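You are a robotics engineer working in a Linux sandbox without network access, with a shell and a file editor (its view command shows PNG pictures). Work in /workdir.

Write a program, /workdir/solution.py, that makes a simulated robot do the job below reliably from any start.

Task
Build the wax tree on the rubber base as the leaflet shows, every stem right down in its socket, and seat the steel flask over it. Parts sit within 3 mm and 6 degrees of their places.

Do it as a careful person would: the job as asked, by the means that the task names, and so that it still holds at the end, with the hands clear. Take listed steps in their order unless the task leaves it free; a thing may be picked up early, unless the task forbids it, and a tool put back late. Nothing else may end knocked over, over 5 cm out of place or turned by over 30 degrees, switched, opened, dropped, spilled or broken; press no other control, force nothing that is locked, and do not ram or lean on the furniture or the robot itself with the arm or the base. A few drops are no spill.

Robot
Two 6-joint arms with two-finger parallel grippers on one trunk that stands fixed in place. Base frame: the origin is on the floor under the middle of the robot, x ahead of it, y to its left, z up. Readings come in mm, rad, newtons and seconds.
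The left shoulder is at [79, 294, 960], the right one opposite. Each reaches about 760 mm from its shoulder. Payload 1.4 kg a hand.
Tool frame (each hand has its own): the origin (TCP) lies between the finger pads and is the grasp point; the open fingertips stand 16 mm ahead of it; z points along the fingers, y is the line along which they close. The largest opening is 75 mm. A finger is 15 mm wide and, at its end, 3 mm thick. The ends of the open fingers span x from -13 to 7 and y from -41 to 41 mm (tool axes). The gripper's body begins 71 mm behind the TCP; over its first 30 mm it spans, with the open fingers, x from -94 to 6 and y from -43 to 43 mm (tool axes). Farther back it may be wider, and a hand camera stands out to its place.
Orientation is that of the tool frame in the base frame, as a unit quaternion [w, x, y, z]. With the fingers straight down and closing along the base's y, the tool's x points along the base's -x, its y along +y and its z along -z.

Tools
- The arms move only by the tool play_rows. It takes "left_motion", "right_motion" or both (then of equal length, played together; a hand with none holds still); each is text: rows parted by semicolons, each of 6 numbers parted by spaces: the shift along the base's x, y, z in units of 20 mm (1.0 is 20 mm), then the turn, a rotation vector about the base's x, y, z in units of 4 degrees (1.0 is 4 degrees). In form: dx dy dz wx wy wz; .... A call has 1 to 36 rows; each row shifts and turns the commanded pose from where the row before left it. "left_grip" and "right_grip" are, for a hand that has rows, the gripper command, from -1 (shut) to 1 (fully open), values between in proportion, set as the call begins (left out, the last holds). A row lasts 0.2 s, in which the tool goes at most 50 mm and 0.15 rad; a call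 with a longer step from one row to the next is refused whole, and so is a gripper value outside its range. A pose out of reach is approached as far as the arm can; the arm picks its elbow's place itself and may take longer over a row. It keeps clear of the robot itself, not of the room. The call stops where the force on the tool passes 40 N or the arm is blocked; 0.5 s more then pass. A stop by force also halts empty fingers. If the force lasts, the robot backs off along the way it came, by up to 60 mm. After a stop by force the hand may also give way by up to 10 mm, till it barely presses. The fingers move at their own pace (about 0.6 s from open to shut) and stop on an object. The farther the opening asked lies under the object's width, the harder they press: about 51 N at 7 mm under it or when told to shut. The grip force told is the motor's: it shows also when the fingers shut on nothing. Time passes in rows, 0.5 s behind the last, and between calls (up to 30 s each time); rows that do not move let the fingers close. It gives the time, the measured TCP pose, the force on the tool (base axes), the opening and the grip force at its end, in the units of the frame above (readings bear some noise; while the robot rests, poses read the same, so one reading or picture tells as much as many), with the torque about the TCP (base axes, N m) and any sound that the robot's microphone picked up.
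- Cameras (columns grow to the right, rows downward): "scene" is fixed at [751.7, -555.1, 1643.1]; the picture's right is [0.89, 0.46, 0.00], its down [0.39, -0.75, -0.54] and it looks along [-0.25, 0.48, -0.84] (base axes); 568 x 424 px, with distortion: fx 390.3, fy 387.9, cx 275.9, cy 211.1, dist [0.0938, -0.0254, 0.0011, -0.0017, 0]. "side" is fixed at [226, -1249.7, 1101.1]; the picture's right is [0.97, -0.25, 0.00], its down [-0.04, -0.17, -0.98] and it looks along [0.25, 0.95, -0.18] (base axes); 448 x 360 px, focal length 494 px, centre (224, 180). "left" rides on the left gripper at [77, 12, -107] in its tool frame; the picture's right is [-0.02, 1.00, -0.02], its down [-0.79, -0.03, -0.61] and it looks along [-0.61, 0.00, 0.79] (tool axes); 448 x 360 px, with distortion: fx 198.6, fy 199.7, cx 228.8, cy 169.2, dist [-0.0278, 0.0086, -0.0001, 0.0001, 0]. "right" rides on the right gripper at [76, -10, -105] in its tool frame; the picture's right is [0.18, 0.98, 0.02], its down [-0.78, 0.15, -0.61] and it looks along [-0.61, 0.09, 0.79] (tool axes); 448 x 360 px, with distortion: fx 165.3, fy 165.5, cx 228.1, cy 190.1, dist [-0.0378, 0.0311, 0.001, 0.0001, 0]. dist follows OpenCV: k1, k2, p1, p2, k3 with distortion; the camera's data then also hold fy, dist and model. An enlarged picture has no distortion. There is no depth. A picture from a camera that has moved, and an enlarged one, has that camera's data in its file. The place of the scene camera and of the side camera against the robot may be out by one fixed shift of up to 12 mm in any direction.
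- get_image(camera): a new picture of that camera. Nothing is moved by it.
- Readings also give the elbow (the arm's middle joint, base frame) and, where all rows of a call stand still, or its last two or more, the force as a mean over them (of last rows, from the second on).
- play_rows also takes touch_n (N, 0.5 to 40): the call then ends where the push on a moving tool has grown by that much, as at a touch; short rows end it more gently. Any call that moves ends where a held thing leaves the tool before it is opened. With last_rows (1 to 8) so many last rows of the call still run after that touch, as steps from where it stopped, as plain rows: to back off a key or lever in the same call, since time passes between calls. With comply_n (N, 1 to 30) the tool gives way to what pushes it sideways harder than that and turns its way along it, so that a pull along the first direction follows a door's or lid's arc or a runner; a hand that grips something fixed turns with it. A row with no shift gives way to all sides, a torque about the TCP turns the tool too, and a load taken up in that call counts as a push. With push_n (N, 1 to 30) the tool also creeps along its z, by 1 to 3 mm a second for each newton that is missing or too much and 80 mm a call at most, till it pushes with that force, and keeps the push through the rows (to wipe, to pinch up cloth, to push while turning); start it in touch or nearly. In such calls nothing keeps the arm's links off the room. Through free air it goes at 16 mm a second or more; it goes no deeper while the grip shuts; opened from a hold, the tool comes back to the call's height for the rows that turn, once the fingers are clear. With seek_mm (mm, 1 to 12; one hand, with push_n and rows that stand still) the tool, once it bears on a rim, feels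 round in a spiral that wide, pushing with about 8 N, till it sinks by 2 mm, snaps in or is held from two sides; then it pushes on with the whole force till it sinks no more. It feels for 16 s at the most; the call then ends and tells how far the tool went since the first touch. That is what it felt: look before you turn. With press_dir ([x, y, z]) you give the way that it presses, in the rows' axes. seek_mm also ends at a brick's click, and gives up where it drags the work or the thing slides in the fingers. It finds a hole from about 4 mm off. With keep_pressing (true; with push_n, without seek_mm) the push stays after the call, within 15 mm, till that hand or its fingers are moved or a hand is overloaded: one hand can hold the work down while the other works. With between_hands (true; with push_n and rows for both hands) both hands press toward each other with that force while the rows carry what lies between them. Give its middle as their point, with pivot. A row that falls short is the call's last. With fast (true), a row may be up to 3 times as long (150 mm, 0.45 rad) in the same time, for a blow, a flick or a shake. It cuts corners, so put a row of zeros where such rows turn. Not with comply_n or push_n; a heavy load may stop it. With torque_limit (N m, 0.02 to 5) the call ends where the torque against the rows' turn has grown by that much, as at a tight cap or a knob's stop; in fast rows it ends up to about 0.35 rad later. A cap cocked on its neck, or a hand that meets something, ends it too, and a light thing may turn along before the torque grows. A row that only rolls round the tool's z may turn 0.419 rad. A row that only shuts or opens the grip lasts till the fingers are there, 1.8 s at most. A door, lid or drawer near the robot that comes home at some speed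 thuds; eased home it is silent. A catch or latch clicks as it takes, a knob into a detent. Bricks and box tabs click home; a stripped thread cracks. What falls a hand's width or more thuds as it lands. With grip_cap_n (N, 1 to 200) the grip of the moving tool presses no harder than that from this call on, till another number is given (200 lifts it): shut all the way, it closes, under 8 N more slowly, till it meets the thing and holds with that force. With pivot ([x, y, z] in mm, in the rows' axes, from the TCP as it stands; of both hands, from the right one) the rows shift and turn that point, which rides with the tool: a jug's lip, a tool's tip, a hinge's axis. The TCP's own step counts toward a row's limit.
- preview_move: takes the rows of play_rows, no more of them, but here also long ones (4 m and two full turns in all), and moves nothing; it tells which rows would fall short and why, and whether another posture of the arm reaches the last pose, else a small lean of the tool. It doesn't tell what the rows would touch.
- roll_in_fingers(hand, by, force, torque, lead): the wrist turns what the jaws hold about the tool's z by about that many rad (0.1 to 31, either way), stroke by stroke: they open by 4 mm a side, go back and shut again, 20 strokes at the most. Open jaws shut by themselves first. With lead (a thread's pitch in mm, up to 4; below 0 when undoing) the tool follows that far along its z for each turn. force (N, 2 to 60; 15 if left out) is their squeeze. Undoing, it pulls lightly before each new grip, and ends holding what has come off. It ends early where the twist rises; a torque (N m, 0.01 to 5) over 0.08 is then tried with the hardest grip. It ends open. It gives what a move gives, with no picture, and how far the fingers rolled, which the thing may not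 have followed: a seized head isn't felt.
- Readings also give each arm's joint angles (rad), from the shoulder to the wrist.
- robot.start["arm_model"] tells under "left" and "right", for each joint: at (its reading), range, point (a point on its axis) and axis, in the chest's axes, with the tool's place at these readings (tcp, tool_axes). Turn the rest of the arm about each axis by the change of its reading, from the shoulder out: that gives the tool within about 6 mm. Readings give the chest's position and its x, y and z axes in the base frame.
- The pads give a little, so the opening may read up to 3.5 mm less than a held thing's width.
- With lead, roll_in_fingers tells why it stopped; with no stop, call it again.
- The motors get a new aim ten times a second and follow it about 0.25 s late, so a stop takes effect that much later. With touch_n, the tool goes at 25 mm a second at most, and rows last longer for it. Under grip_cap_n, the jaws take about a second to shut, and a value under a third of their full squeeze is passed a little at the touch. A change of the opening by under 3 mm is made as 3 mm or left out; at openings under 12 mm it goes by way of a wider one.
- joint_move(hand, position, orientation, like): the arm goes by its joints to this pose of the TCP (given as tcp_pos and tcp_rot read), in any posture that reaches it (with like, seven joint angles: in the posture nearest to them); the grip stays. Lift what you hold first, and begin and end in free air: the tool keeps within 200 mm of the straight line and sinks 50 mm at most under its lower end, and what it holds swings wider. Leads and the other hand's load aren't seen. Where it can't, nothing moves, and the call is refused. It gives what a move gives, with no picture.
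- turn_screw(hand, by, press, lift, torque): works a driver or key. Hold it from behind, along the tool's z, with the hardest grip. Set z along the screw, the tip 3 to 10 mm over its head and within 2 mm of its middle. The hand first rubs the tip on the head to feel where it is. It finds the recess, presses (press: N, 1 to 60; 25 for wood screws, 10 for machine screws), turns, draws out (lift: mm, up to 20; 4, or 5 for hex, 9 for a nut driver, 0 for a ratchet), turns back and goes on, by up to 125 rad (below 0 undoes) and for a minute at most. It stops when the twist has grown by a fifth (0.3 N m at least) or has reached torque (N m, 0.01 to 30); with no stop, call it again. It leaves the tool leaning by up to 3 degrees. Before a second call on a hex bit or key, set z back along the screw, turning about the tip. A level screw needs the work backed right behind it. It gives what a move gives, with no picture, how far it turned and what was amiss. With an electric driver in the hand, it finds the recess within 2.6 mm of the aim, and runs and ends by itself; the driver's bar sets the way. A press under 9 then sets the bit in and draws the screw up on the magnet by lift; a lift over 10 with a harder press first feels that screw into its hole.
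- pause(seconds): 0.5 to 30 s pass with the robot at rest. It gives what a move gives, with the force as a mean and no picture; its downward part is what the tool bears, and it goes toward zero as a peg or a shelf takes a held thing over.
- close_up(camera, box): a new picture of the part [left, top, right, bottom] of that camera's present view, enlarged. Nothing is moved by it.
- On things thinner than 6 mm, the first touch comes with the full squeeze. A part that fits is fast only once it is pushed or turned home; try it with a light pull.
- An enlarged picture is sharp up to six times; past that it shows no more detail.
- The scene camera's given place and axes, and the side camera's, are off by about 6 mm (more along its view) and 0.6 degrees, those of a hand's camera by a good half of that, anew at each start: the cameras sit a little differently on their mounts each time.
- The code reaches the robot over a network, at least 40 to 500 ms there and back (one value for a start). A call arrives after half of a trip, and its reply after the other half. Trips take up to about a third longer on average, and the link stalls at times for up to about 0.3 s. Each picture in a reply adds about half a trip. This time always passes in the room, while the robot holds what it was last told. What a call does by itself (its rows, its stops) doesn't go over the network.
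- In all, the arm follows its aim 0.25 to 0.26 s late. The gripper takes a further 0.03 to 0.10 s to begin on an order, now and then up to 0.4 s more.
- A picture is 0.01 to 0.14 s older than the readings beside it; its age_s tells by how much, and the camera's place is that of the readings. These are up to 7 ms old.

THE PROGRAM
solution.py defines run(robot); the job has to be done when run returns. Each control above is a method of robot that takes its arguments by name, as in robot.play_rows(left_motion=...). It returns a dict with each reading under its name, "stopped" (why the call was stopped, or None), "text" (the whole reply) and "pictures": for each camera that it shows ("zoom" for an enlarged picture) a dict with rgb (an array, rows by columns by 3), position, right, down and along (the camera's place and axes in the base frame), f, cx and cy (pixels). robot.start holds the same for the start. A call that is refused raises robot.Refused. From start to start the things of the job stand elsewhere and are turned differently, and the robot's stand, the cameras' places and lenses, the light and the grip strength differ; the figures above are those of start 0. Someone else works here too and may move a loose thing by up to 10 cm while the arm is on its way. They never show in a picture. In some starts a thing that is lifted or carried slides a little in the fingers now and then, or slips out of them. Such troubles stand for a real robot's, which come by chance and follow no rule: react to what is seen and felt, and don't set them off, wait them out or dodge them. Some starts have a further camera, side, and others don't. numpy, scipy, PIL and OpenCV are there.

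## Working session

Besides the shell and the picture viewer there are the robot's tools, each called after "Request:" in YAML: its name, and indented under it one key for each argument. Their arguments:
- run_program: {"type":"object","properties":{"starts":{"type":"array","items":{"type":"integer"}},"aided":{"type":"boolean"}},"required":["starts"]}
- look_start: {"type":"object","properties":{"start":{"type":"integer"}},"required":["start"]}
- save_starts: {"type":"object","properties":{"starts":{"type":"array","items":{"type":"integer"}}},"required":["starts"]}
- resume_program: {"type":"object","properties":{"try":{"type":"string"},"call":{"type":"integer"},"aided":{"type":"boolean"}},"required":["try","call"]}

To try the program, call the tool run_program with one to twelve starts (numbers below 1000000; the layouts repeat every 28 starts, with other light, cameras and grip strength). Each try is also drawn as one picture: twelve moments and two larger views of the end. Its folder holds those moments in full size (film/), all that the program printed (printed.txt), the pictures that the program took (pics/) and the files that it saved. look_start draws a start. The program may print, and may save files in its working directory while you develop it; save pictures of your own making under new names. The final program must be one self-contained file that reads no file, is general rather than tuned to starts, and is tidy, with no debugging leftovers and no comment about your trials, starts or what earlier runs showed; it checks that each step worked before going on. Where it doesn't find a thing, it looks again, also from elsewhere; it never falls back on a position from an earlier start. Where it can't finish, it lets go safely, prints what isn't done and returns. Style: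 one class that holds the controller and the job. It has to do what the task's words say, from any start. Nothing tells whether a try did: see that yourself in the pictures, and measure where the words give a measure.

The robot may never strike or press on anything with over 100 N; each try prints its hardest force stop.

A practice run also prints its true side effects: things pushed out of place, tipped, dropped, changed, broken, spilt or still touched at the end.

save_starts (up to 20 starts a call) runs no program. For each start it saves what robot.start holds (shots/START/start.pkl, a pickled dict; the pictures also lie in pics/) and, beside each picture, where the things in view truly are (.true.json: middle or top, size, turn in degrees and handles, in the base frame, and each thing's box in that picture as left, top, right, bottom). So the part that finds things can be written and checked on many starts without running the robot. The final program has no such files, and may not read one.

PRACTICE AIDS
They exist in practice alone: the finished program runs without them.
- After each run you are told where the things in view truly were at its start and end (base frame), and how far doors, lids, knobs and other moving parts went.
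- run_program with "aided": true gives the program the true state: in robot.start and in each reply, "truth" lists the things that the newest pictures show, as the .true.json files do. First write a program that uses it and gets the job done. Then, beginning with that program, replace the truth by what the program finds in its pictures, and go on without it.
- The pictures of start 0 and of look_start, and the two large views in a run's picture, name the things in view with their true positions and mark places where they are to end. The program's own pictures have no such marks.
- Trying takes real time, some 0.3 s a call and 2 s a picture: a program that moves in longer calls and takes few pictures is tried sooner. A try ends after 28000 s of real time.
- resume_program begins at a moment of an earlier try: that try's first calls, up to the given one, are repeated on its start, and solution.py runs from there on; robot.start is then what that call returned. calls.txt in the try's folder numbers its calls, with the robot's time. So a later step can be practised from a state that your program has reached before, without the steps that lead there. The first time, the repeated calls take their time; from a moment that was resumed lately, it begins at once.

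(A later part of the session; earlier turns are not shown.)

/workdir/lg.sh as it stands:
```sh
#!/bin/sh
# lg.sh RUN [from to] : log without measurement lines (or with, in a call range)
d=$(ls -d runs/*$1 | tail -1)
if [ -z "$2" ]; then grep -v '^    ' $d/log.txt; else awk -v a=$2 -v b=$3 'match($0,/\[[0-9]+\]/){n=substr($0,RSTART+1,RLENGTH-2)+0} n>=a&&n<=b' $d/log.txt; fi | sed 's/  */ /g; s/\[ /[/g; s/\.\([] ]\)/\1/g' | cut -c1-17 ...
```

```bash
cd /workdir && cat src/d_arm.py
```

```text
# ---------------------------------------------------------------- the arms
# Joints are counted here as: heading, three pitches (down is positive), swing, roll; all 0 with the arm stretched ahead.

AXES = np.array([Z, Y, Y, Y, Z, X])
JOINT_OFFSET = np.array([0.012, 0.015, 0.015, 0.03, 0.03, 0.05])  # how far the joints may be from their readings
JOINT_DRIFT = np.array([0.002, 0.006, 0.006, 0.006, 0.006, 0.006])  # how much that changes over a radian of travel
JOINT_PLAY = np.array([0.003, 0.0015, 0.0015, 0.004, 0.005, 0.006])  # how much of it is new after each move
BALL = mesh(lathe([(0.5, -0.9), (1, -0.35), (1, 0.35), (0.5, 0.9)], 7))
PALM = np.array([(-94, -43, -101), (6, 43, -71)])
PALM_SHAPE = mesh(cuboid(*PALM))
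PALM_STUDS = studs(PALM_SHAPE, 22)
FINGER_STUDS = np.vstack([points[(points[:, 2] > low) & (points[:, 2] <= high)] for points, low, high in
                          ((studs(fingers(20), 5), -2, 17), (studs(fingers(20), 10), -30, -2), (studs(fingers(20), 20), -72, -30))])
FINE_STUDS = studs(fingers(20), 3)[studs(fingers(20), 3)[:, 2] > -35]
GRAZE = np.interp(np.r_[FINGER_STUDS[:, 2], PALM_STUDS[:, 2]], (-40, 5), (0, 4))  # fingertips may come nearer to the bench
TRAVEL_PACE = 32.0
STANDOFF = 35.0
OPEN_TO_LEAVE = 13.0
PASSING_COST = 7.0  # of passing a part from hand to hand
RELAY_COST = 38.0  # of setting it down and fetching it anew
RUN_UP = np.array([0.012, 0.014, 0.014, 0.02, 0.02, 0.02])  # travel after which a joint has forgotten how it stood
DETOURS = np.random.default_rng(0).normal(0, RUN_UP, (3000, 6))


def describe_arm(name, start):
    """An arm's link lengths, joint limits and bulk, from the robot's own data."""
    model, moving = start["arm_model"][name], [0, 1, 3, 4, 5, 6]
    chest = start["chest position"][2] * Z
    points, axes = np.array(model["point"])[moving] + chest, unit(np.array(model["axis"])[moving])
    tool = pose(Rotation.from_matrix(np.transpose(model["tool_axes"])).as_matrix(), model["tcp"] + chest)
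    wrist = points[5] + axes[5] * (axes[5] @ (points[4] - points[5]))
    foot = np.r_[points[0, :2], points[1, 2]]
    arm = Record(name=name, foot=foot, wrist=apply(inverse(tool), wrist),
                 lengths=np.linalg.norm(np.diff([foot, *points[1:4], wrist], axis=0), axis=1))
    arm.flange = turn(90 * DEG * Y) @ shift(-arm.wrist)
    q = joints(arm, tool)
    sign = np.sign(np.einsum("kij,kj,ki->k", links(arm, q)[:6, :3, :3], AXES, axes))
    arm.limits = arm.ends = np.sort(q + sign * (np.array(model["range"]).T - model["at"])[:, moving], axis=0)
    arm.ends[0, 2] = max(arm.ends[0, 2], 0.03)
    arm.mount = inverse(tool_pose(start, name)) @ camera_pose(start["pictures"][name])
    camera = apply(arm.mount, -14 * Z)
    balls = ([(1, x * X, 45) for x in np.linspace(0, arm.lengths[1], 6)]
             + [(2, k * arm.lengths[2] * X + (1 - k) * 55 * Z, 36) for k in np.linspace(0, 1, 8)]
             + [(3, arm.lengths[3] * k * X + z * Z, 36) for k, z in ((0.5, 0), (1, 0), (1, 50))]
             + [(6, np.array([-44, 0, -125]), 33), (6, camera, 18)]
             + [(6, camera * [k, k, 1], 10) for k in (0, 0.2, 0.4, 0.6, 0.8)])
    arm.ball_links, arm.ball_points, arm.ball_radii = map(np.array, zip(*balls))
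    return arm


def tool_pose(reply, name):
    return pose(Rotation.from_quat(np.roll(reply[f"{name}_tcp_rot"], -1)).as_matrix(), reply[f"{name}_tcp_pos"])


def camera_pose(picture):
    axes = np.transpose([picture["right"], picture["down"], picture["along"]])
    return pose(Rotation.from_matrix(axes).as_matrix(), picture["position"])


def links(arm, q):
    """The frames of the six joints and of the tool, for one posture or for many."""
    T, frames = np.eye(4), []
    for k, offset in enumerate([arm.foot, *np.outer(arm.lengths, X), 0 * X]):
        K, angle = np.pad(skew(AXES[k]), (0, 1)), q[..., k, None, None]
        T = T @ (shift(offset) + np.sin(angle) * K + (1 - np.cos(angle)) * (K @ K))
        frames.append(T)
    return np.stack(frames + [T @ arm.flange], axis=-3)


def tool_at(arm, q):
    return links(arm, q)[..., 6, :, :]


def tool_motion(arm, q):
    """How the tool is nudged by each joint."""
    frames = links(arm, q)
    frames = inverse(frames[6]) @ frames[:6]
    axes = np.einsum("kij,kj->ki", frames[:, :3, :3], AXES)
    return np.c_[np.cross(frames[:, :3, 3], axes), axes].T


def stretch(arm, q):
    """A measure of how much the shoulder bears in a posture."""
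    return 90 + np.linalg.norm((links(arm, q)[5, :3, 3] - arm.foot)[:2])


def bend(arm, out, up, pitch):
    """The three pitch joints that bring the fourth joint so far out and up from the shoulder."""
    upper, lower = arm.lengths[1:3]
    cosine = (out ** 2 + up ** 2 - upper ** 2 - lower ** 2) / (2 * upper * lower)
    elbow = np.arccos(np.clip(cosine, -1, 1)) - np.maximum(cosine - 1, 0)
    shoulder = np.arctan2(-up, out) - np.arctan2(lower * np.sin(elbow), upper + lower * np.cos(elbow))
    return shoulder, elbow, pitch - shoulder - elbow


def joints(arm, T):
    """The posture for one tool pose or for many. Out of reach, it lies outside the joints' limits."""
    x, y, z = np.moveaxis(T[..., :3, :3] @ arm.wrist + T[..., :3, 3] - arm.foot, -1, 0)
    heading = np.arctan2(y, x)
    c, s = np.cos(heading)[..., None], np.sin(heading)[..., None]
    ahead, aside, above = c * T[..., 0, :3] + s * T[..., 1, :3], c * T[..., 1, :3] - s * T[..., 0, :3], T[..., 2, :3]
    pitch = np.arctan2(-above[..., 2], ahead[..., 2])
    top = np.sin(pitch)[..., None] * ahead + np.cos(pitch)[..., None] * above
    pitches = bend(arm, np.hypot(x, y) - arm.lengths[0] - arm.lengths[3] * np.cos(pitch), z + arm.lengths[3] * np.sin(pitch), pitch)
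    return np.stack([heading, *pitches, np.arcsin(np.clip(aside[..., 2], -1, 1)), np.arctan2(top[..., 1], -top[..., 0])], axis=-1)


def leeway(arm, q):
    """How far (rad) a posture keeps from the joints' limits, from a stretched elbow and from a folded wrist."""
    return np.minimum(q - arm.limits[0] - [0, 0, 0.12, 0, 0.25, 0], arm.limits[1] - q - [0, 0, 0.3, 0, 0.25, 0]).min(-1)


def overreach(arm, q):
    """How far (rad) the worst of some postures lies beyond the joints' limits."""
    return np.maximum(arm.limits[0] - q, q - arm.limits[1]).max()


def bulk(arm, q, narrow, wide):
    """The room that an arm takes in each of several postures while its fingers move between two openings."""
    frames = links(arm, np.atleast_2d(q))
    carriers = frames[:, arm.ball_links]
    balls = np.einsum("nkij,kj->nki", carriers[..., :3, :3], arm.ball_points) + carriers[..., :3, 3]
    narrow, wide = (np.broadcast_to(width, len(frames))[:, None] for width in (narrow, wide))
    return Record(T=frames[:, 6], balls=balls, radii=arm.ball_radii, narrow=narrow, wide=wide)


def hand_studs(body):
    """Points on the fingers and the palm."""
    side = np.r_[np.sign(FINGER_STUDS[:, 1]), np.zeros(len(PALM_STUDS))]
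    return apply(body.T, np.vstack([FINGER_STUDS, PALM_STUDS]) + (side * (body.wide / 2 - 10))[..., None] * Y)


def box_distance(dx, dy, dz):
    outside = np.sqrt(np.maximum(dx, 0) ** 2 + np.maximum(dy, 0) ** 2 + np.maximum(dz, 0) ** 2)
    return outside + np.minimum(np.maximum(np.maximum(dx, dy), dz), 0)


def hand_distance(body, points, which=slice(None)):
    """Distance of each point from the fingers and the palm, for each posture."""
    x, y, z = np.moveaxis(apply(inverse(body.T[which]), points), -1, 0)
    y, least, thickness = np.abs(y), np.interp(z, FINGER[:, 0], FINGER[:, 1]), np.interp(z, FINGER[:, 0], FINGER[:, 2])
    finger = box_distance(np.maximum(0.77 * (least - x), x - 7),
                          np.maximum(body.narrow[which] / 2 - y, y - body.wide[which] / 2 - thickness), np.maximum(z - 16, -71 - z))
    return np.minimum(finger, box_distance(*[np.maximum(low - v, v - high) for v, low, high in zip((x, y, z), *PALM)]))


def open_hand(T, width, opening):
    """Hands at poses T whose fingers move between a width and that much more."""
    return Record(T=T, narrow=np.reshape(width, (-1, 1)), wide=np.reshape(width + opening, (-1, 1)))


@functools.lru_cache
def own_costs(kind):
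    """What each grip costs by itself. It is no good if more of the hand than its pads touches the part."""
    grips = kind.grips
    room = hand_distance(open_hand(grips.T, grips.width + 9, grips.opening - 9), studs(kind.shape, kind.shape.radius / 12)).min(1)
    return grips.cost + np.where(room > 1.2, 3 / np.clip(room, 1, 3), np.inf)


@functools.cache
def relay_costs(kind):
    """What it costs to set a part down from each grip and to fetch it anew: more if the hand can't lay it down as it should lie."""
    dive = (kind.rests[0].T @ kind.twins[:, None] @ kind.grips.T)[..., 2, 2].min(0)
    return RELAY_COST * np.interp(dive, (-0.6, -0.3), (1, 2))


def fingertips(place, yaw, pitch, roll):
    """The pose of a hand whose shut fingertips are at a place."""
    return shift(place) @ turn(yaw * DEG * Z) @ turn(pitch * DEG * Y) @ turn(roll * DEG * X) @ turn(90 * DEG * Y) @ shift([-2.5, 0, -16])


def touches(tools, costs, hover, press):
    return table([Record(T=T, width=0.0, opening=0.0, cost=cost, rough=True, hover=hover, press=press) for T, cost in zip(tools, costs)])


@functools.cache
def hooks(kind):
    """Ways to lay shut fingertips on a lying ring so as to draw it over the bench; best on its far wall, where they can't tip it up."""
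    ways = list(itertools.product(range(0, 360, 10), ((13.5, 0), (10.5, 3), (0, 20), (-8, 22)), ((28, 85), (35, 85), (35, 60), (45, 30)), (1, -1)))
    tools = np.array([turn(yaw * DEG * Z) @ fingertips([far, 0, 10], 0, pitch, side * roll) for yaw, (far, _), (pitch, roll), side in ways])
    for _ in range(5):
        tools[:, 2, 3] -= hand_distance(open_hand(tools, 0, 0), apply(turn(90 * DEG * X), studs(kind.shape, 1.5))).min(1)
    return touches(turn(-90 * DEG * X) @ tools, [way[1][1] for way in ways], hover=9, press=3)


# Ways to set shut fingertips before one side of a ring that stands in the rack, so as to swivel it on its stem.
PRODS = touches([fingertips([x, -9, 0], *angles) for x in (-10, 10) for angles in itertools.product((60, 90, 120), (25, 40, 55, 75), range(-90, 91, 45))],
                itertools.repeat(0), hover=0, press=0)


def passing_costs(giver, kind, held, width, opening):
    """What it costs the other hand, for each twin of each grip, to take over a part that a hand holds like this."""
    tools = (held @ kind.twins[:, None] @ kind.grips.T).reshape(-1, 4, 4)
    cost = np.resize(np.where(kind.grips.hover > 0, np.inf, own_costs(kind)), len(tools))
    cost += np.interp(tools[:, 2, 2], (-0.85, -0.5, 0.5), (4, 0, 0), np.inf, np.inf)  # the wrists can't turn the hands to face each other
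    points = [FINE_STUDS + np.sign(FINE_STUDS) * Y * (span / 2 - 10) for span in (width, width + opening)]
    points = np.vstack(points + [hand_studs(open_hand(np.eye(4), width, 0))[0]])
    margins = np.interp(points[:, 2], (-50, -30), (16, 0))
    for back, stride, weight in ((0, 9, 0), (0, 1, 12), (12, 1, 4)):
        live = np.isfinite(cost)
        poses = tools[live] @ shift(-back * Z)
        taker = open_hand(poses, *[np.resize(span, len(live))[live] for span in (kind.grips.width, kind.grips.opening)])
        room = (hand_distance(taker, points[::stride]) - margins[::stride]).min(1)
        for body, owner in ((taker, giver), (open_hand(inverse(poses), width, opening), giver.other)):
            carried = owner.ball_links == 6
            room = np.minimum(room, (hand_distance(body, owner.ball_points[carried]) - owner.ball_radii[carried] - 6).min(1))
        cost[live] += np.where(room > 2, weight / np.clip(room, 1, 10), np.inf)
    return cost.reshape(len(kind.twins), -1)


@functools.cache
def passing_table(giver, kind, k):
    return passing_costs(giver, kind, inverse(kind.grips.T[k]), kind.grips.width[k], min(kind.grips.opening[k], OPEN_TO_LEAVE)).min(0)


def onward_costs(arm, kind, taking, fitting):
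    """What it costs to seat a part from each grip of a hand, given both hands' fitting costs. Grips that are cheap to take may pass it on."""
    onward = fitting[arm].copy()
    for k in np.argsort(taking)[:80 * (kind in TIERS)]:
        if taking[k] + PASSING_COST + 4 + fitting[arm.other].min() < (taking + onward).min():
            onward[k] = min(onward[k], PASSING_COST + (passing_table(arm, kind, k) + fitting[arm.other]).min())
    return onward


def arm_distance(body, points):
    """Distance of the arm's links and of its camera from the nearest of some points, for each posture."""
    return (KDTree(points).query(body.balls, distance_upper_bound=120)[0] - body.radii).min(1)


def arms_distance(body, rival):
    """Distance between an arm in each of its postures and the other arm in any of its postures."""
    guard = body.radii + np.where(np.arange(len(body.radii)) < 17, 38, 6)
    centres, radii = rival.balls.reshape(-1, 3), np.tile(guard, len(rival.balls))
    between_balls = np.linalg.norm(body.balls[:, :, None] - centres, axis=-1) - (body.radii + guard)[:, None] / 2
    from_hand = KDTree(hand_studs(rival).reshape(-1, 3)).query(body.balls, distance_upper_bound=150)[0] - guard
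    return np.minimum((np.minimum(between_balls.min(1), hand_distance(body, centres)) - radii).min(1), from_hand.min(1))


def trunk_distance(body):
    """Distance of an arm's wrist and hand from the robot's trunk and from its own upper arm."""
    centres = np.concatenate([body.balls[:, 14:], apply(body.T, [(0, 0, -15), (-44, 0, -75)])], axis=1)
    beam = np.hypot(np.maximum(centres[..., 0] - 165, 0), np.maximum(centres[..., 2] - 950, 0))
    own = (np.linalg.norm(centres[:, :, None] - body.balls[:, None, :8], axis=-1) - body.radii[:8]).min(2)
    return (np.minimum(np.minimum(beam, own), centres[..., 0] - 50) - np.r_[body.radii[14:], 45, 70]).min(1)


def lookouts(arm, random):
    """Many postures from which an arm's camera might watch, with the camera's pose in each."""
    heading, out, up, pitch, swing, roll = random.uniform([-1.4, 80, -130, -0.3, -1.2, -1.9], [1.4, 480, 330, 2.1, 1.2, 1.9], (16000, 6)).T
    q = np.stack([heading, *bend(arm, out, up, pitch), swing, roll], axis=-1)
    q = q[leeway(arm, q) > 0.12]
    q = q[trunk_distance(bulk(arm, q, 0, 75)) > 25]
    return Record(q=q, eye=tool_at(arm, q) @ arm.mount)


def raised(arm, q, height, drawn_in):
    """A posture with the tool lifted to at least some height and drawn toward the shoulder."""
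    frames = links(arm, q)
    x, y, up = frames[3, :3, 3] - frames[1, :3, 3]
    up += max(height - frames[6, 2, 3], 0)
    longest = max(np.linalg.norm(frames[3, :3, 3] - frames[1, :3, 3]), 0.98 * arm.lengths[1:3].sum())
    out = min(max(np.hypot(x, y) - drawn_in, min(np.hypot(x, y), 150)), np.sqrt(max(longest ** 2 - up ** 2, 0)))
    return np.clip(np.r_[q[0], bend(arm, out, up, q[1:4].sum()), q[4:]], arm.limits[0] + 0.08, arm.limits[1] - 0.08)


def run_up_for(arm, T, way):
    """Where the joints start from to come to T against way: each travels far enough to forget how it stood."""
    q = joints(arm, T)
    straight = joints(arm, shift(way) @ T) - q
    starts = np.sign(straight + DETOURS) * np.maximum(np.abs(straight + DETOURS), RUN_UP)
    return starts[np.linalg.norm((starts - straight) @ tool_motion(arm, q).T * [1, 1, 1, 70, 70, 70], axis=1).argmin()]


def eased_path(arm, stops, pace):
    """Postures, one a row, that lead through some stops and slow down at each. pace is in mm a row."""
    path = [stops[0]]
    for a, b in itertools.pairwise(stops):
        poses = tool_at(arm, np.linspace(a, b, 9))
        length = 8 * max(max(distance, 280 * angle) for distance, angle in map(gap, poses, poses[1:]))
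        share = np.linspace(0, 1, int(np.ceil(1.5 * (length - 0.1) / pace)) + 1)[1:, None]
        path += list(a + (b - a) * share ** 2 * (3 - 2 * share))


def straight_path(arm, A, B, pace):
    """Postures, one a row, that take the tool straight from A to B."""
    distance, angle = gap(A, B)
    rows = int(max(distance, 150 * angle) / pace) + 1
    return joints(arm, np.array([between(A, B, (row + 1) / rows) for row in range(rows)]))


# ---------------------------------------------------------------- the bench

BENCH_HEIGHT = 740.0  # where the search for the bench's top begins
HANDY_PLACE = 380 * X  # where both arms work with ease
EASY_REACH = 590.0
CELL = 5.0
LEVELS = np.r_[0, RACK_HEIGHT, 40:361:20]  # heights at which the room over the bench is charted
BENCH_GRID = np.stack(np.meshgrid(np.arange(100, 1000, CELL), np.arange(-750, 750, CELL), [0.0], indexing="ij"), axis=-1)[:, :, 0]


def cells(points):
    """Index into the bench's maps for each point."""
    index = np.rint((points[..., :2] - BENCH_GRID[0, 0, :2]) / CELL).astype(int)
    return tuple(np.moveaxis(np.clip(index, 0, np.array(BENCH_GRID.shape[:2]) - 1), -1, 0))


def beyond_front_edge(bare):
    """The cells between the robot and the bench: its edge is the straight line along which the bare top ends most often."""
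    columns = np.flatnonzero(bare.any(0))
    front = bare.argmax(0)[columns]
    lines = front[:-25, None] + ((front[25:] - front[:-25]) / (columns[25:] - columns[:-25]))[:, None] * (np.arange(bare.shape[1]) - columns[:-25, None])
    ahead = lines[:, columns] - front
    return np.arange(len(bare))[:, None] < lines[np.argmax((np.abs(ahead) < 2).sum(1) - (ahead > 3).sum(1))] + 3
```

```bash
cd /workdir && cat src/f_look.py
```

```text
    # ------------------------------------------------------------ looking

    def photograph(self, camera, box, scale=1):
        reply = self.robot.close_up(camera=camera.name, box=[round(edge) for edge in box])
        return view_of(reply["pictures"]["zoom"], camera, scale)

    def zoom_on(self, camera, points, margin):
        """An enlarged picture of some points with a margin (mm) round them, or None if the camera misses them."""
        lens, seen = camera.lens, apply(inverse(self.world(camera)), points)
        seen = seen[in_view(lens, seen)]
        if len(seen) <= len(points) / 4:
            return None
        uv = pixels(lens, seen)
        size = np.ptp(uv, axis=0) + 2 * margin * lens.f / seen[:, 2].mean()
        half = np.clip((size / lens.size).max(), 1 / 6, 1) * lens.size / 2
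        centre = np.clip((uv.min(0) + uv.max(0)) / 2, half, lens.size - half)
        return self.photograph(camera, np.r_[centre - half, centre + half])

    def scenery(self, camera=None):
        """The parts and their holders; for a camera, also the arms. Only its own fingers are just where they are believed."""
        items = [prop(thing.kind.shape, self.world(thing), thing.kind.colour, thing) for thing in self.known()]
        items += [prop(holder(thing.rest.holder), self.bench.T @ shift(thing.T[:3, 3] * [1, 1, 0]), "wood", thing)
                  for thing in self.known() if thing.parent is self.bench and thing.rest.holder]
        for arm in self.arms if camera else ():
            items += self.arm_scenery(arm, arm.q, 0 if camera is arm.camera else 2.5)
        return items

    def scenery_round(self, focus):
        """What may hide a point on the bench or on the tree; small parts that are farther off count as balls."""
        items = [item for item in self.scenery() if not item.owner or item.owner.parent not in self.arms]
        return [item if item.radius > 30 or np.linalg.norm(item.middle - focus) < 70 else prop(BALL, pose(0.8 * item.radius * np.eye(3), item.middle))
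                for item in items]

    def arm_scenery(self, arm, q, margin):
        body = bulk(arm, q, 0, 0)
        return ([prop(fingers(arm.width, margin), body.T[0], "black", arm), prop(PALM_SHAPE, body.T[0], "black")]
                + [prop(BALL, pose(radius * np.eye(3), centre), "black") for centre, radius in zip(body.balls[0], body.radii)])

    def looks(self, thing):
        """As much of a part as shows where it is now."""
        return thing.rest.seen if thing.parent is self.bench else thing.kind

    def in_the_way(self, camera, frame, kind):
        return occluders([item for item in self.scenery(camera) if item.owner is not frame], self.world(camera),
                         apply(self.world(frame), kind.shape.middle), kind.shape.radius + 5, kind.colour)

    def shown(self, camera, thing):
        """The share of a part that is in a camera's view, with nothing known in front of it."""
        points = apply(self.relation(thing, camera)[0], thing.kind.studs)
        hidden = [first_hits(triangles, points) > 1 for triangles, _ in self.in_the_way(camera, thing, thing.kind)]
        return np.mean(in_view(camera.lens, points, 0.01) & ~np.any(hidden, axis=0))

    def measure(self, view, frame, kind, slack=0.12, least=0.6):
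        """Fits a shape where it is expected in a picture and learns from that. Tells whether it was there.

        A small shape's size tells little of its distance, and a ring seen from the front little
        of its tilt; that is left to a second camera.
        """
        guess, J = self.relation(frame, view.camera)
        depth = np.outer(*2 * [np.r_[guess[:3, 3] @ guess[:3, :3], 0, 0, 0] / kind.shape.radius])
        noise = spread(slack, 30 * slack / kind.shape.radius) + 0.2 ** 2 * depth
        doubt = J @ self.doubt @ J.T + noise
        noise += depth * (0.1 if kind.colour in ("black", "steel") else 2)
        if kind.stem > -np.inf and abs(unit(guess[:3, 3]) @ guess[:3, 1]) > 0.88:
            noise += spread(0, (8, 0, 8))
        others, before = self.in_the_way(view.camera, frame, kind), self.belief()
        fit = search_pose(view, kind, [guess], doubt, others)
        if fit and fit.quality < 0.75:
            self.learn(J, noise, fit.info, (np.linalg.inv(doubt) + fit.info) @ fit.twist)
            moved = self.in_the_way(view.camera, frame, kind)  # what hides the shape may be off along with it
            self.return_to(before)
            fits = [fit_pose(view, kind, guess, doubt, *start) for start in ((moved, fit.twist), (others, 0 * fit.twist), (others, 0 * fit.twist, 20))]
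            fit = max(filter(None, fits + [fit]), key=lambda fit: fit.quality)
        self.last_fit, self.last_doubt = fit, doubt  # DEV
        frame.proof = fit.proof if fit else 0
        if not fit or fit.quality < least or fit.support < 20 or fit.twist @ np.linalg.solve(doubt, fit.twist) > (50 if getattr(frame, "sure", True) else 18):
            return False
        self.learn(J, noise, fit.info, (np.linalg.inv(doubt) + fit.info) @ fit.twist)
        return True

    def is_new_side(self, camera, thing):
        """Whether a camera sees a part from another side than the one that it was found from."""
        return unit(self.world(camera)[:3, 3] - self.middle(thing)) @ unit(thing.witness - self.middle(thing)) < np.cos(15 * DEG)

    def track(self, view, thing):
        """Measures a part, allowing that it was moved if it fits badly where it was."""
        doubt = self.doubt.copy()
        for amount, least in ((0, 0.75), (4, 0.75), (0, 0.6), (2, 0.6)):
            self.unsettle(thing, amount)
            if self.measure(view, thing, self.looks(thing), least=least):
                thing.sure |= self.is_new_side(view.camera, thing)
                return True
            self.doubt = doubt.copy()
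        return False

    def picture_of(self, camera, things):
        doubts = [J[:3] @ self.doubt @ J[:3].T for _, J in (self.relation(thing, camera) for thing in things)]
        return self.zoom_on(camera, np.vstack([self.surface(thing) for thing in things]), 5 + 1.5 * np.sqrt(max(map(np.trace, doubts))))

    def look(self, camera, things):
        """Takes one picture of some things and tells for each whether it was seen where expected."""
        view = self.picture_of(camera, things)
        return np.array([bool(view) and self.track(view, thing) for thing in things])

    def best_pose(self, thing, poses, marks):
        """Which of some poses of a part explains best how both hands' cameras show some parts. Those like the first are preferred."""
        points, scores = np.vstack([self.surface(mark) for mark in marks]), np.array([gap(T, poses[0])[1] for T in poses]) * (0.1 - 0.15 * len(marks))
        views = [self.zoom_on(arm.camera, points, 20) for arm in self.arms]
        for view, mark, (k, thing.T) in itertools.product(filter(None, views), marks, enumerate(poses)):
            fit = search_pose(view, self.looks(mark), [self.relation(mark, view.camera)[0]], spread(5, 4), self.in_the_way(view.camera, mark, mark.kind))
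            scores[k] += fit.score if fit else 0
        thing.T = poses[0]
        log("  turn", scores[0].round(2), scores.argmax(), scores.max().round(2), np.median(scores).round(2))  # DEV
        return poses[scores.argmax() if scores.max() > scores[0] + 0.1 else 0]

    def check_turn(self, thing):
        """Tries all turns of a part on the bench; the base is judged by the tree that it carries."""
        spot, tree = shift(thing.T[:3, 3]), self.carried_by(thing)[-5:]
        poses = [spot @ turn(yaw * Z) @ inverse(spot) @ thing.T for yaw in (np.arange(0, 360, 10) * DEG if tree else thing.rest.yaws)]
        if thing.kind in TIERS and thing.rest in thing.kind.falls:
            poses += [thing.T @ turn(angle * DEG * Y) for angle in range(15, 360, 15)]
        best = self.best_pose(thing, poses, tree or [thing])
        if best is not poses[0]:
            self.assume(thing, self.bench, best, thing.rest.doubt)

    def find_in_hand(self, arm):
        """Tries where a part may have slid to in the fingers. Tells whether it is seen there."""
        thing, pads = arm.load, shift(10 * Z)
        axes = [Y, X, Z, unit(X + Z), unit(X - Z)] if arm.grip.rough else [Y]
        poses = [thing.T] + [pads @ turn(angle * DEG * axis) @ inverse(pads) @ thing.T for axis in axes for angle in (-12, 12, -24, 24, -36, 36)]
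        if thing.kind in TIERS:
            pivot = pads if arm.grip.rough else shift(thing.T[:3, 3])
            poses += [pivot @ turn(angle * DEG * thing.T[:3, 1]) @ inverse(pivot) @ thing.T for angle in range(15, 360, 15)]
        best = self.best_pose(thing, poses, [thing])
        self.assume(thing, arm, best, spread((5, 1, 5), (3, 8, 3), best))
        return any([self.look(watcher.camera, [thing])[0] for watcher in (arm, arm.other)])

    def read_hole(self, camera):
        """Finds how the base is turned from the dark corners of its square hole. Tells whether they showed."""
        view = self.zoom_on(camera, self.surface(self.base), 8)
        if not view or not self.track(view, self.base):
            return False
        radius, angle = np.meshgrid((5.4, 5.8, 6.2, 6.6), np.arange(0, 360, 5) * DEG)
        ring = np.dstack([radius * np.cos(angle), radius * np.sin(angle), 0 * angle + BASE_HEIGHT])
        shade = cv2.remap(view.image.mean(2), pixels(view, apply(self.relation(self.base, camera)[0], ring)).astype(np.float32), None, cv2.INTER_CUBIC)
        wave = np.mean((shade - shade.mean()) * np.exp(4j * angle)) / (shade.std() + 1e-6)
        log("  hole", abs(wave), np.angle(wave) / 4 / DEG)  # DEV
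        if abs(wave) < 0.3:
            return False
        self.relabel(self.base, turn(np.angle(wave) / 4 * Z))
        self.loosen(self.base, spread(0, (0, 0, 2)))
        return self.track(view, self.base)

    def look_at_fingers(self, camera, arm):
        shape = fingers(arm.width)
        view = self.zoom_on(camera, apply(arm.T, shape.points[shape.points[:, 2] > -30]), 15)
        return bool(view) and self.measure(view, arm, Record(shape=shape, colour="black", stem=-np.inf), 0.5)

    # ------------------------------------------------------------ searching the bench

    def missing(self, kind):
        return [thing for thing in self.things if thing.kind is kind and not thing.found]

    def rests(self, kind):
        """The ways in which a missing part may lie. The sprue stands in its holder till it is handled."""
        fallen = kind is not BASE and any(thing.handled for thing in self.missing(kind))
        return kind.rests + kind.falls if fallen else kind.rests[kind is SPRUE:]

    def on_bench(self, view, uv, height):
        """Where the rays through some pixels come to a height over the bench."""
        eye = self.world(view.camera)
        ways = rays(view, uv) @ eye[:3, :3].T
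        return eye[:3, 3] + ways * (self.bench.T[2, 3] + height - eye[2, 3]) / np.minimum(ways[:, 2:], -1e-3)

    def within_reach(self, points):
        distance = np.min([np.linalg.norm((points - arm.foot)[..., :2], axis=-1) for arm in self.arms], axis=0)
        return (distance < 820) & (points[..., 0] > 150) & (np.abs(points[..., 1]) < 620)

    def spot_by_outline(self, view, kind):
        """Pixels where a picture looks most like a big round part that stands on the bench, or lies where it was bare."""
        back, found, spots = inverse(self.world(view.camera)), [], []
        places = BENCH_GRID[::14, ::14][self.within_reach(BENCH_GRID[::14, ::14])]
        lying = [shift(place) @ turn(yaw * Z) @ rest.T for rest in self.rests(kind) if abs(rest.T[2, 2]) < 0.5 for yaw in rest.yaws for place in places]
        for T in [*map(shift, places), *[T for T in lying if np.mean(self.bare[cells(apply(T, kind.studs))] > 0) > 0.7]]:
            guess = back @ self.bench.T @ T
            if in_view(view, apply(guess, kind.shape.middle)):
                match, twist = slide_outline(view, kind, guess, spread((30, 30, 5), 0))
                found.append((match, pixels(view, apply(nudge(guess, twist), kind.shape.middle))))
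        for match, uv in sorted(found, key=lambda item: -item[0]):
            if match > 0.12 and all(np.linalg.norm(uv - other) > 25 for other in spots):
                spots.append(uv)
        return spots[:3]

    def spot_by_colour(self, view, kind):
        """Pixels where a picture has a patch of a part's colour and size that nothing known explains."""
        back, spots = inverse(self.world(view.camera)), []
        mask = cv2.morphologyEx((tint(view, kind.colour) > 0).astype(np.uint8), cv2.MORPH_CLOSE, np.ones((3, 3)))
        for thing in self.known():
            seen = apply(back, self.surface(thing))
            if thing.kind.colour in (kind.colour, "purple") and seen[:, 2].min() > 30:
                hull = cv2.convexHull(np.rint(pixels(view, seen)).astype(np.int32))
                cv2.polylines(cv2.fillConvexPoly(mask, hull, 0), [hull], True, 0, 3)
        for *corner, width, height, area in cv2.connectedComponentsWithStats(mask)[2][1:]:
            uv = np.add(corner, [width / 2, height / 2])
            place = self.on_bench(view, uv, kind.shape.radius)[0]
            scale = apply(back, place)[2] / view.f
            if self.within_reach(place) and 0.65 < np.hypot(width, height) * scale / kind.shape.radius < 4 and area * scale ** 2 > 25:
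                spots.append(uv)
        return spots

    def identify(self, view, kind, places):
        """Checks in a close picture whether a missing part is there, and takes it into the filter if so.

        places tells where its middle would be for each of its ways to rest.
        """
        eye, fits = self.world(view.camera), []
        others = occluders(self.scenery(view.camera), eye, places[0], kind.shape.radius + 15, kind.colour)
        for rest, place in zip(self.rests(kind), places):
            poses = [turn(yaw * Z) @ rest.T for yaw in rest.yaws]
            poses = [inverse(eye) @ shift(place - apply(T, rest.seen.shape.middle)) @ T for T in poses]
            doubt = rest.doubt * np.outer(*2 * [[0, 0, 0, 1, 1, 1]]) + spread(np.sqrt(self.doubt[2, 2] * (kind.shape.radius / 90) ** 2 + 40), 1)
            fits.append((search_pose(view, rest.seen, poses, doubt, others), rest))
        fit, rest = max(fits, key=lambda pair: pair[0].quality + 0.07 * pair[0].proof - 0.004 * pair[1].wobble if pair[0] else 0)
        self.last_fit = fit  # DEV
        if not fit or fit.quality < 0.72:
            return False
        thing, T = self.missing(kind)[0], inverse(self.bench.T) @ eye @ fit.T @ inverse(rest.T)
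        if rest in kind.rests:
            T = shift(T[:3, 3] * [1, 1, 0]) @ turn(np.arctan2(T[1, 0], T[0, 0]) * Z)
        self.assume(thing, self.bench, T @ rest.T, rest.doubt)
        taken = [self.middle(other) for other in self.known()]
        taken += [mistake.place for mistake in self.mistakes if mistake.kind is kind and np.linalg.norm(mistake.witness - eye[:3, 3]) < 40]
        thing.rest, thing.witness, thing.found = rest, eye[:3, 3], True
        thing.found = self.measure(view, thing, rest.seen) and all(np.linalg.norm(place - self.middle(thing)) > 15 for place in taken)
        return thing.found

    def cross_check(self, camera):
        """Looks at the parts that have shown from one side only. One that does not show from here too, or is counted twice, was a mistake."""
        plain = self.in_plain_view(camera)
        for thing in [thing for thing in self.known() if thing.parent is self.bench]:
            real = thing.sure or thing not in plain or not self.is_new_side(camera, thing) or self.look(camera, [thing])[0]
            if not real or any(other.kind is thing.kind and gap(self.world(other), self.world(thing))[0] < 12 for other in self.known(thing)):
                log("MISTAKE", thing.kind.name, self.middle(thing).round(), real)  # DEV
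                self.lose(thing)

    def chart(self, view):
        """Notes where a picture shows the bare bench or rack: nothing stands there, nor between there and the camera."""
        T = self.relation(self.bench, view.camera)[0]
        seen = apply(T, BENCH_GRID + LEVELS[:, None, None, None] * Z)
        shows = in_view(view, seen) & (np.sum(seen ** 2, axis=-1) < 2.8 * view.f * (seen @ T[:3, 2]) ** 2 / inverse(T)[2, 3])
        column, row = np.moveaxis(np.clip(pixels(view, seen), 0, view.size - 1).astype(int), -1, 0)
        distances = {thing: np.linalg.norm((BENCH_GRID - thing.T[:3, 3])[..., :2], axis=-1)
                     for thing in self.known() if thing.parent is self.bench and thing.sure and thing.rest in thing.kind.rests}
        for level, radius in enumerate((90, 30)):
            near = [distance < radius for thing, distance in distances.items() if thing.rest.holder == LEVELS[level]]
            near = shows[level] & np.any(near if level else near + [self.bare > 0], axis=0)
            if near.sum() > 8 * radius:
                top = plain_area(view, row[level, near], column[level, near], 0 if level else 9)
                self.bare += shows[0] & (top[row[0], column[0]] > level)
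                free = (shows & (cv2.morphologyEx(top, cv2.MORPH_CLOSE, np.ones((19, 19)))[row, column] > 0))[level:]
                self.unseen = np.minimum(self.unseen, np.where(free.any(0), LEVELS[level + free.argmax(0)], LEVELS[-1]))
        for thing, distance in distances.items():
            under = distance < (28 if thing.rest.holder else min(thing.kind.shape.radius, 54) + 10)
            self.unseen[under], self.bare[under] = thing.rest.holder, 0 if thing.rest.holder else 2
        self.clutter = self.unseen * ~beyond_front_edge(self.bare > 1) if np.sum(self.bare > 1) > 3000 else self.unseen

    def scan(self, camera):
        """Searches all that a camera sees for the parts that are missing, and charts the bench."""
        size, tried = camera.lens.size, []

        def follow_up(view, kind, spots):
            for uv in spots:
                places = [self.on_bench(view, uv, apply(rest.T, rest.seen.shape.middle)[2])[0] for rest in self.rests(kind)]
                if self.missing(kind) and all(kind is not other or np.linalg.norm(places[0] - there) > 8 for other, there in tried):
                    tried.append((kind, places[0]))
                    close = self.zoom_on(camera, places, kind.shape.radius + 12)
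                    if close:
                        self.identify(close, kind, places)

        if self.get_bearings(camera, 5):
            self.cross_check(camera)
        whole = self.photograph(camera, np.r_[0, 0, size], 2)
        for kind in (BASE, FLASK):
            if self.missing(kind):
                follow_up(whole, kind, self.spot_by_outline(whole, kind))
        for corner in sorted(itertools.product((0, 0.3, 0.6), repeat=2), key=lambda corner: -corner.count(0.3)):
            kinds = [kind for kind in (*TIERS, HUB, SPRUE) if self.missing(kind)]
            probes = size * (corner + np.array(list(itertools.product((0.05, 0.2, 0.35), repeat=2))))
            if kinds and self.within_reach(self.on_bench(whole, 2 * probes, 0)).any():
                tile = self.photograph(camera, np.r_[size * corner, size * corner + 0.4 * size])
                for kind in kinds:
                    follow_up(tile, kind, self.spot_by_colour(tile, kind))
        self.chart(whole)

    def in_plain_view(self, camera):
        """The parts on the bench that a camera should see well, those first that look largest."""
        sizes = {thing: thing.kind.shape.radius * camera.lens.f / np.linalg.norm(self.relation(thing, camera)[0][:3, 3]) for thing in self.known()}
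        return [thing for thing in sorted(sizes, key=sizes.get, reverse=True)
                if thing.parent is self.bench and sizes[thing] > 5.5 and self.shown(camera, thing) > 0.75]

    def get_bearings(self, camera, count):
        """Ties a camera to the bench by a few parts, and tells whether that worked.

        A part may be taken for its neighbour, so each is tried as the first till most of the others agree.
        """
        things = self.in_plain_view(camera)
        things.sort(key={thing: sum(other.kind is thing.kind for other in things[:k]) for k, thing in enumerate(things)}.get)
        sights = [(view, thing) for thing in things[:count] if (view := self.picture_of(camera, [thing]))]
        before = best = self.belief()
        most = len(sights) > 1
        for first in range(len(sights)):
            if most < 0.7 * len(sights):
                self.return_to(before)
                agreed = sum(self.track(*sight) for sight in sights[first:] + sights[:first])
                most, best = (agreed, self.belief()) if agreed > most else (most, best)
        self.return_to(best)
        log("  bearings", camera.name, most, len(sights))  # DEV
        return most > 1
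```

```bash
cd /workdir && ./lg.sh 038_start69 2>&1 | grep -n "PICK\|INSERT\|TROUBLE\|in hand" | head -60
```

```text
16:PICK base [330 -91 750] right 5.5 [-0 -0 -1 1 -53.2 25.5] pitch 90
20: in hand [-0.6 0.1 -1.1 0.3 -0.2 2.8]
28:PICK sprue [501 -249 809] right 9.9 [-0.3 0 -0.9 21.9 0 68.8] pitch 70
34: in hand [-2.2 -0 -0.8 -0.3 -0.4 0.2]
37:INSERT sprue right [-0 -0 1]
48:PICK hub [472 -175 757] right 16.1 [-0.6 -0 -0.8 19 -0 30.4] pitch 50
50:TROUBLE [180] the hub is not where it was
55:PICK hub [393 -153 756] right 16.1 [-0.2 0 -1 5.9 0 36.6] pitch 80
60: in hand [2 -0 1.8 0.2 0.2 0.4]
63:INSERT hub right [0 -0 1]
192:TROUBLE [648] the hub does not go in
194:TROUBLE [648] the right arm does not reach that far
200:INSERT hub right [0.01 -0.01 1 ]
300:PICK signet ring [323 107 743] left 3.0 [1 -0 -0.2 25.6 -0 11.3] pitch 86
307: in hand [-0.1 0.4 -0.3 0.4 -0.3 0.8]
315: in hand [0 -0.2 -1 -1.6 0.2 0.8]
318:INSERT signet ring right [0.42 -0.42 0.8 ]
327:PICK signet ring [317 235 743] left 3.0 [1 -0 -0.2 25.6 -0 11.3] pitch 86
333: in hand [-0.4 0.4 -0.4 0.2 0 0.7]
341: in hand [0.2 -0 0 -0 0.4 0.8]
344:INSERT signet ring right [-0.42 -0.38 0.82]
354:PICK signet ring [487 -95 742] right 3.0 [0.9 -0 -0.3 24.7 -0 8 ] pitch 76
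361: in hand [-0.1 -0.2 -0.1 -0.4 -0.4 0.4]
369: in hand [-1.1 0.7 -0.5 3.4 -0.6 0.2]
372:INSERT signet ring left [-0.4 0.41 0.82]
380:PICK signet ring [331 41 742] right 3.0 [0.8 0.2 -0.5 22.9 4.1 5 ] pitch 66
387: in hand [-0.9 0.7 -1.7 7.3 -0.9 10.2]
396: in hand [-1.9 0.5 -0.3 1.4 -0 -0.2]
399:INSERT signet ring left [0.41 0.4 0.82]
422:PICK hub [239 -238 755] left 16.1 [-0.8 0 -0.6 22.4 -0 27 ] pitch 40
427: in hand [-0.1 0.3 -0.1 0.4 0.1 0.4]
430:INSERT hub left [0 -0 1]
443:PICK wide band [483 90 763] left 7.9 [-0.3 0 -0.9 10 -0 11 ] pitch 70
449: in hand [2 0.7 2.2 1.3 -1.2 2.7]
452:INSERT wide band left [0.44 0.37 0.82]
462:PICK wide band [479 134 763] left 7.9 [-0.2 0 -1 0 0 15 ] pitch 80
467: in hand [-1.3 0.7 -1.3 1.6 -1.4 -1.3]
470:INSERT wide band left [-0.39 0.42 0.82]
480:PICK wide band [535 97 762] left 7.9 [0.2 -0 -1 -0 -0 15 ] pitch 80
487: in hand [-0.2 0.5 1.5 1.8 1 0.1]
490:INSERT wide band left [-0.42 -0.39 0.82]
501:PICK wide band [540 54 762] left 7.9 [-0.8 0 -0.6 10 0 11 ] pitch 40
507: in hand [-0.9 0.2 -1.2 0.3 -5.9 0.4]
510:INSERT wide band left [0.39 -0.43 0.82]
525:PICK hub [315 -242 755] right 16.1 [0.2 -0 -1 -3.9 -0 36.6] pitch 80
530: in hand [1.4 -0.2 1.1 -0.1 0.2 0.5]
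533:INSERT hub right [0 0 1]
543:PICK solitaire [473 179 764] left 6.7 [-0.5 0 -0.9 5 0 14 ] pitch 60
548: in hand [-1.5 0.1 -0 -2.6 -2.7 2.2]
551:INSERT solitaire left [0.43 0.38 0.82]
563:PICK solitaire [530 141 764] left 6.7 [-0.3 0 -0.9 -0 0 15 ] pitch 70
569: in hand [-0.4 0.6 -0.6 4 0.9 -1.8]
572:INSERT solitaire left [-0.38 0.42 0.82]
581:PICK solitaire [525 185 764] left 6.7 [-0.5 0 -0.9 5 0 14 ] pitch 60
587: in hand [-1 0.6 0.2 1.8 0.1 -0.6]
590:INSERT solitaire left [-0.42 -0.39 0.82]
604:PICK solitaire [488 48 764] right 6.7 [0.5 -0 -0.9 -4 -0 18 ] pitch 60
607:TROUBLE [1703] the solitaire lies otherwise than it seemed
610:PICK solitaire [488 48 764] left 6.7 [-0.8 0 -0.6 10 0 11 ] pitch 40
615: in hand [-1.5 0.1 1.1 -1.6 -0.8 2.2]
```

```bash
cd /workdir && cat src/e_belief.py | sed -n 1,75p; cat dev/ed.py; cat fz.sh; cat dev/x6.py
```

```text
# ---------------------------------------------------------------- the robot at work

class WaxTreeBuilder:
    """Builds the wax tree. One Kalman filter holds where the cameras, the hands and all parts are."""

    def __init__(self, robot):
        self.robot, self.frames, self.doubt = robot, [], np.zeros((0, 0))
        self.random = np.random.default_rng(0)
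        self.bench = self.add_frame(Record(), None, shift(BENCH_HEIGHT * Z), spread((0, 0, 30), (0.05, 0.05, 0)))
        self.arms = [self.add_arm(name) for name in ("left", "right")]
        self.arms[0].other, self.arms[1].other = self.arms[::-1]
        self.fixed_cameras = [self.add_camera(name, None, camera_pose(picture), spread(10, 0.6))
                              for name, picture in sorted(robot.start["pictures"].items()) if name in ("scene", "side")]
        self.things = [self.add_frame(Record(kind=kind, found=False, sure=False, checked=False, handled=False, seat=None, seated=False, refits=0),
                                      self.bench, pose(), spread(0, 0)) for kind in PARTS]
        self.base = self.things[0]
        self.mistakes = []  # what looked like a part from one side only
        self.snags = []  # where a hand's camera was when the hand failed to get at a part
        self.bare = np.zeros(BENCH_GRID.shape[:2], int)  # how many pictures showed the bench there
        self.clutter = self.unseen = np.full(self.bare.shape, LEVELS[-1])  # how tall an unknown thing there might be
        self.doubted, self.surveyed, self.troubled, self.failures = [], False, False, 0
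        self.take_readings(robot.start)

    # ------------------------------------------------------------ what is where

    def add_frame(self, frame, parent, T, doubt):
        frame.parent, frame.T, frame.motion = parent, T, np.eye(6)
        frame.slot = slice(len(self.doubt), len(self.doubt) + len(doubt))
        self.doubt = block_diag(self.doubt, doubt)
        self.frames.append(frame)
        return frame

    def add_camera(self, name, parent, T, doubt):
        return self.add_frame(Record(name=name, lens=lens_of(self.robot.start["pictures"][name])), parent, T, doubt)

    def add_arm(self, name):
        """An arm's joints differ from their readings by a slowly changing offset and by their play."""
        arm = describe_arm(name, self.robot.start)
        arm.sent = tool_pose(self.robot.start, name)
        arm.read = arm.goal = arm.home = joints(arm, arm.sent)
        arm.errors, arm.trim, arm.lead, arm.friction = np.zeros((2, 6)), np.zeros(6), np.zeros(6), np.zeros(6)
        arm.load = arm.way_out = None
        self.add_frame(arm, None, arm.sent, np.diag(np.r_[JOINT_OFFSET, JOINT_PLAY] ** 2))
        arm.camera = self.add_camera(name, arm, arm.mount, spread(3, 0.4))
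        arm.lookouts = lookouts(arm, self.random)
        return arm

    def take_readings(self, reply):
        for arm in self.arms:
            read = joints(arm, tool_pose(reply, arm.name))
            moved = np.abs(read - arm.read)
            kept = np.r_[np.ones(6), np.full(6, np.exp(-moved.max() / 0.02))]
            arm.errors *= kept.reshape(2, 6)
            self.fade(arm, kept, np.diag(np.r_[JOINT_DRIFT ** 2 * moved.max(), JOINT_PLAY ** 2 * (1 - kept[6:] ** 2)]))
            arm.read, arm.width, arm.force = read, reply[f"{arm.name}_gripper_width"], np.array(reply[f"{arm.name}_ft_force"])
            self.refresh(arm)

    def refresh(self, arm):
        arm.q, arm.limits = arm.read + arm.errors.sum(0), arm.ends + arm.errors[0]
        arm.limits[0, 2] = max(arm.limits[0, 2], arm.ends[0, 2])
        arm.T, arm.motion = tool_at(arm, arm.q), np.tile(tool_motion(arm, arm.q), 2)

    def world(self, frame):
        return frame.T if frame.parent is None else self.world(frame.parent) @ frame.T

    def sensitivity(self, frame):
        """How a frame is nudged by each entry of the filter's state."""
        J = np.zeros((6, len(self.doubt)))
        J[:, frame.slot] = frame.motion
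        return J if frame.parent is None else J + adjoint(inverse(frame.T)) @ self.sensitivity(frame.parent)

    def relation(self, frame, to):
        T = inverse(self.world(to)) @ self.world(frame)
        return T, self.sensitivity(frame) - adjoint(inverse(T)) @ self.sensitivity(to)

def sub(f,a,b,n=1):
    f=f if '/' in f else __import__('glob').glob(f'/workdir/src/{f}_*.py')[0]
    s=open(f).read(); assert a in s,(f,a); assert n==0 or s.count(a)==1,('many',a); open(f,'w').write(s.replace(a,b))
def cut(f,a,z,b):
    f=f if '/' in f else __import__('glob').glob(f'/workdir/src/{f}_*.py')[0]
    s=open(f).read(); i=s.index(a); j=s.index(z,i+1) if z else len(s); open(f,'w').write(s[:i]+b+s[j:])
#!/bin/sh
export OMP_NUM_THREADS=1 OPENBLAS_NUM_THREADS=1; S=$(date +%s | cut -c7-)
python3 dev/fuzz.py $1 ${S}1 ${2:-200} & python3 dev/fuzz.py $1 ${S}2 ${2:-200}; wait
[ -n "$3" ] && python3 -c "
import pickle; a,b=[pickle.load(open(f'/tmp/miss$S{i}.pkl','rb')) for i in (1,2)]; print(*[a[k][:45] for k in a if k in b],sep=' | ')"
true
def main(b):
    try: b.build()
    finally: b.finish()
```

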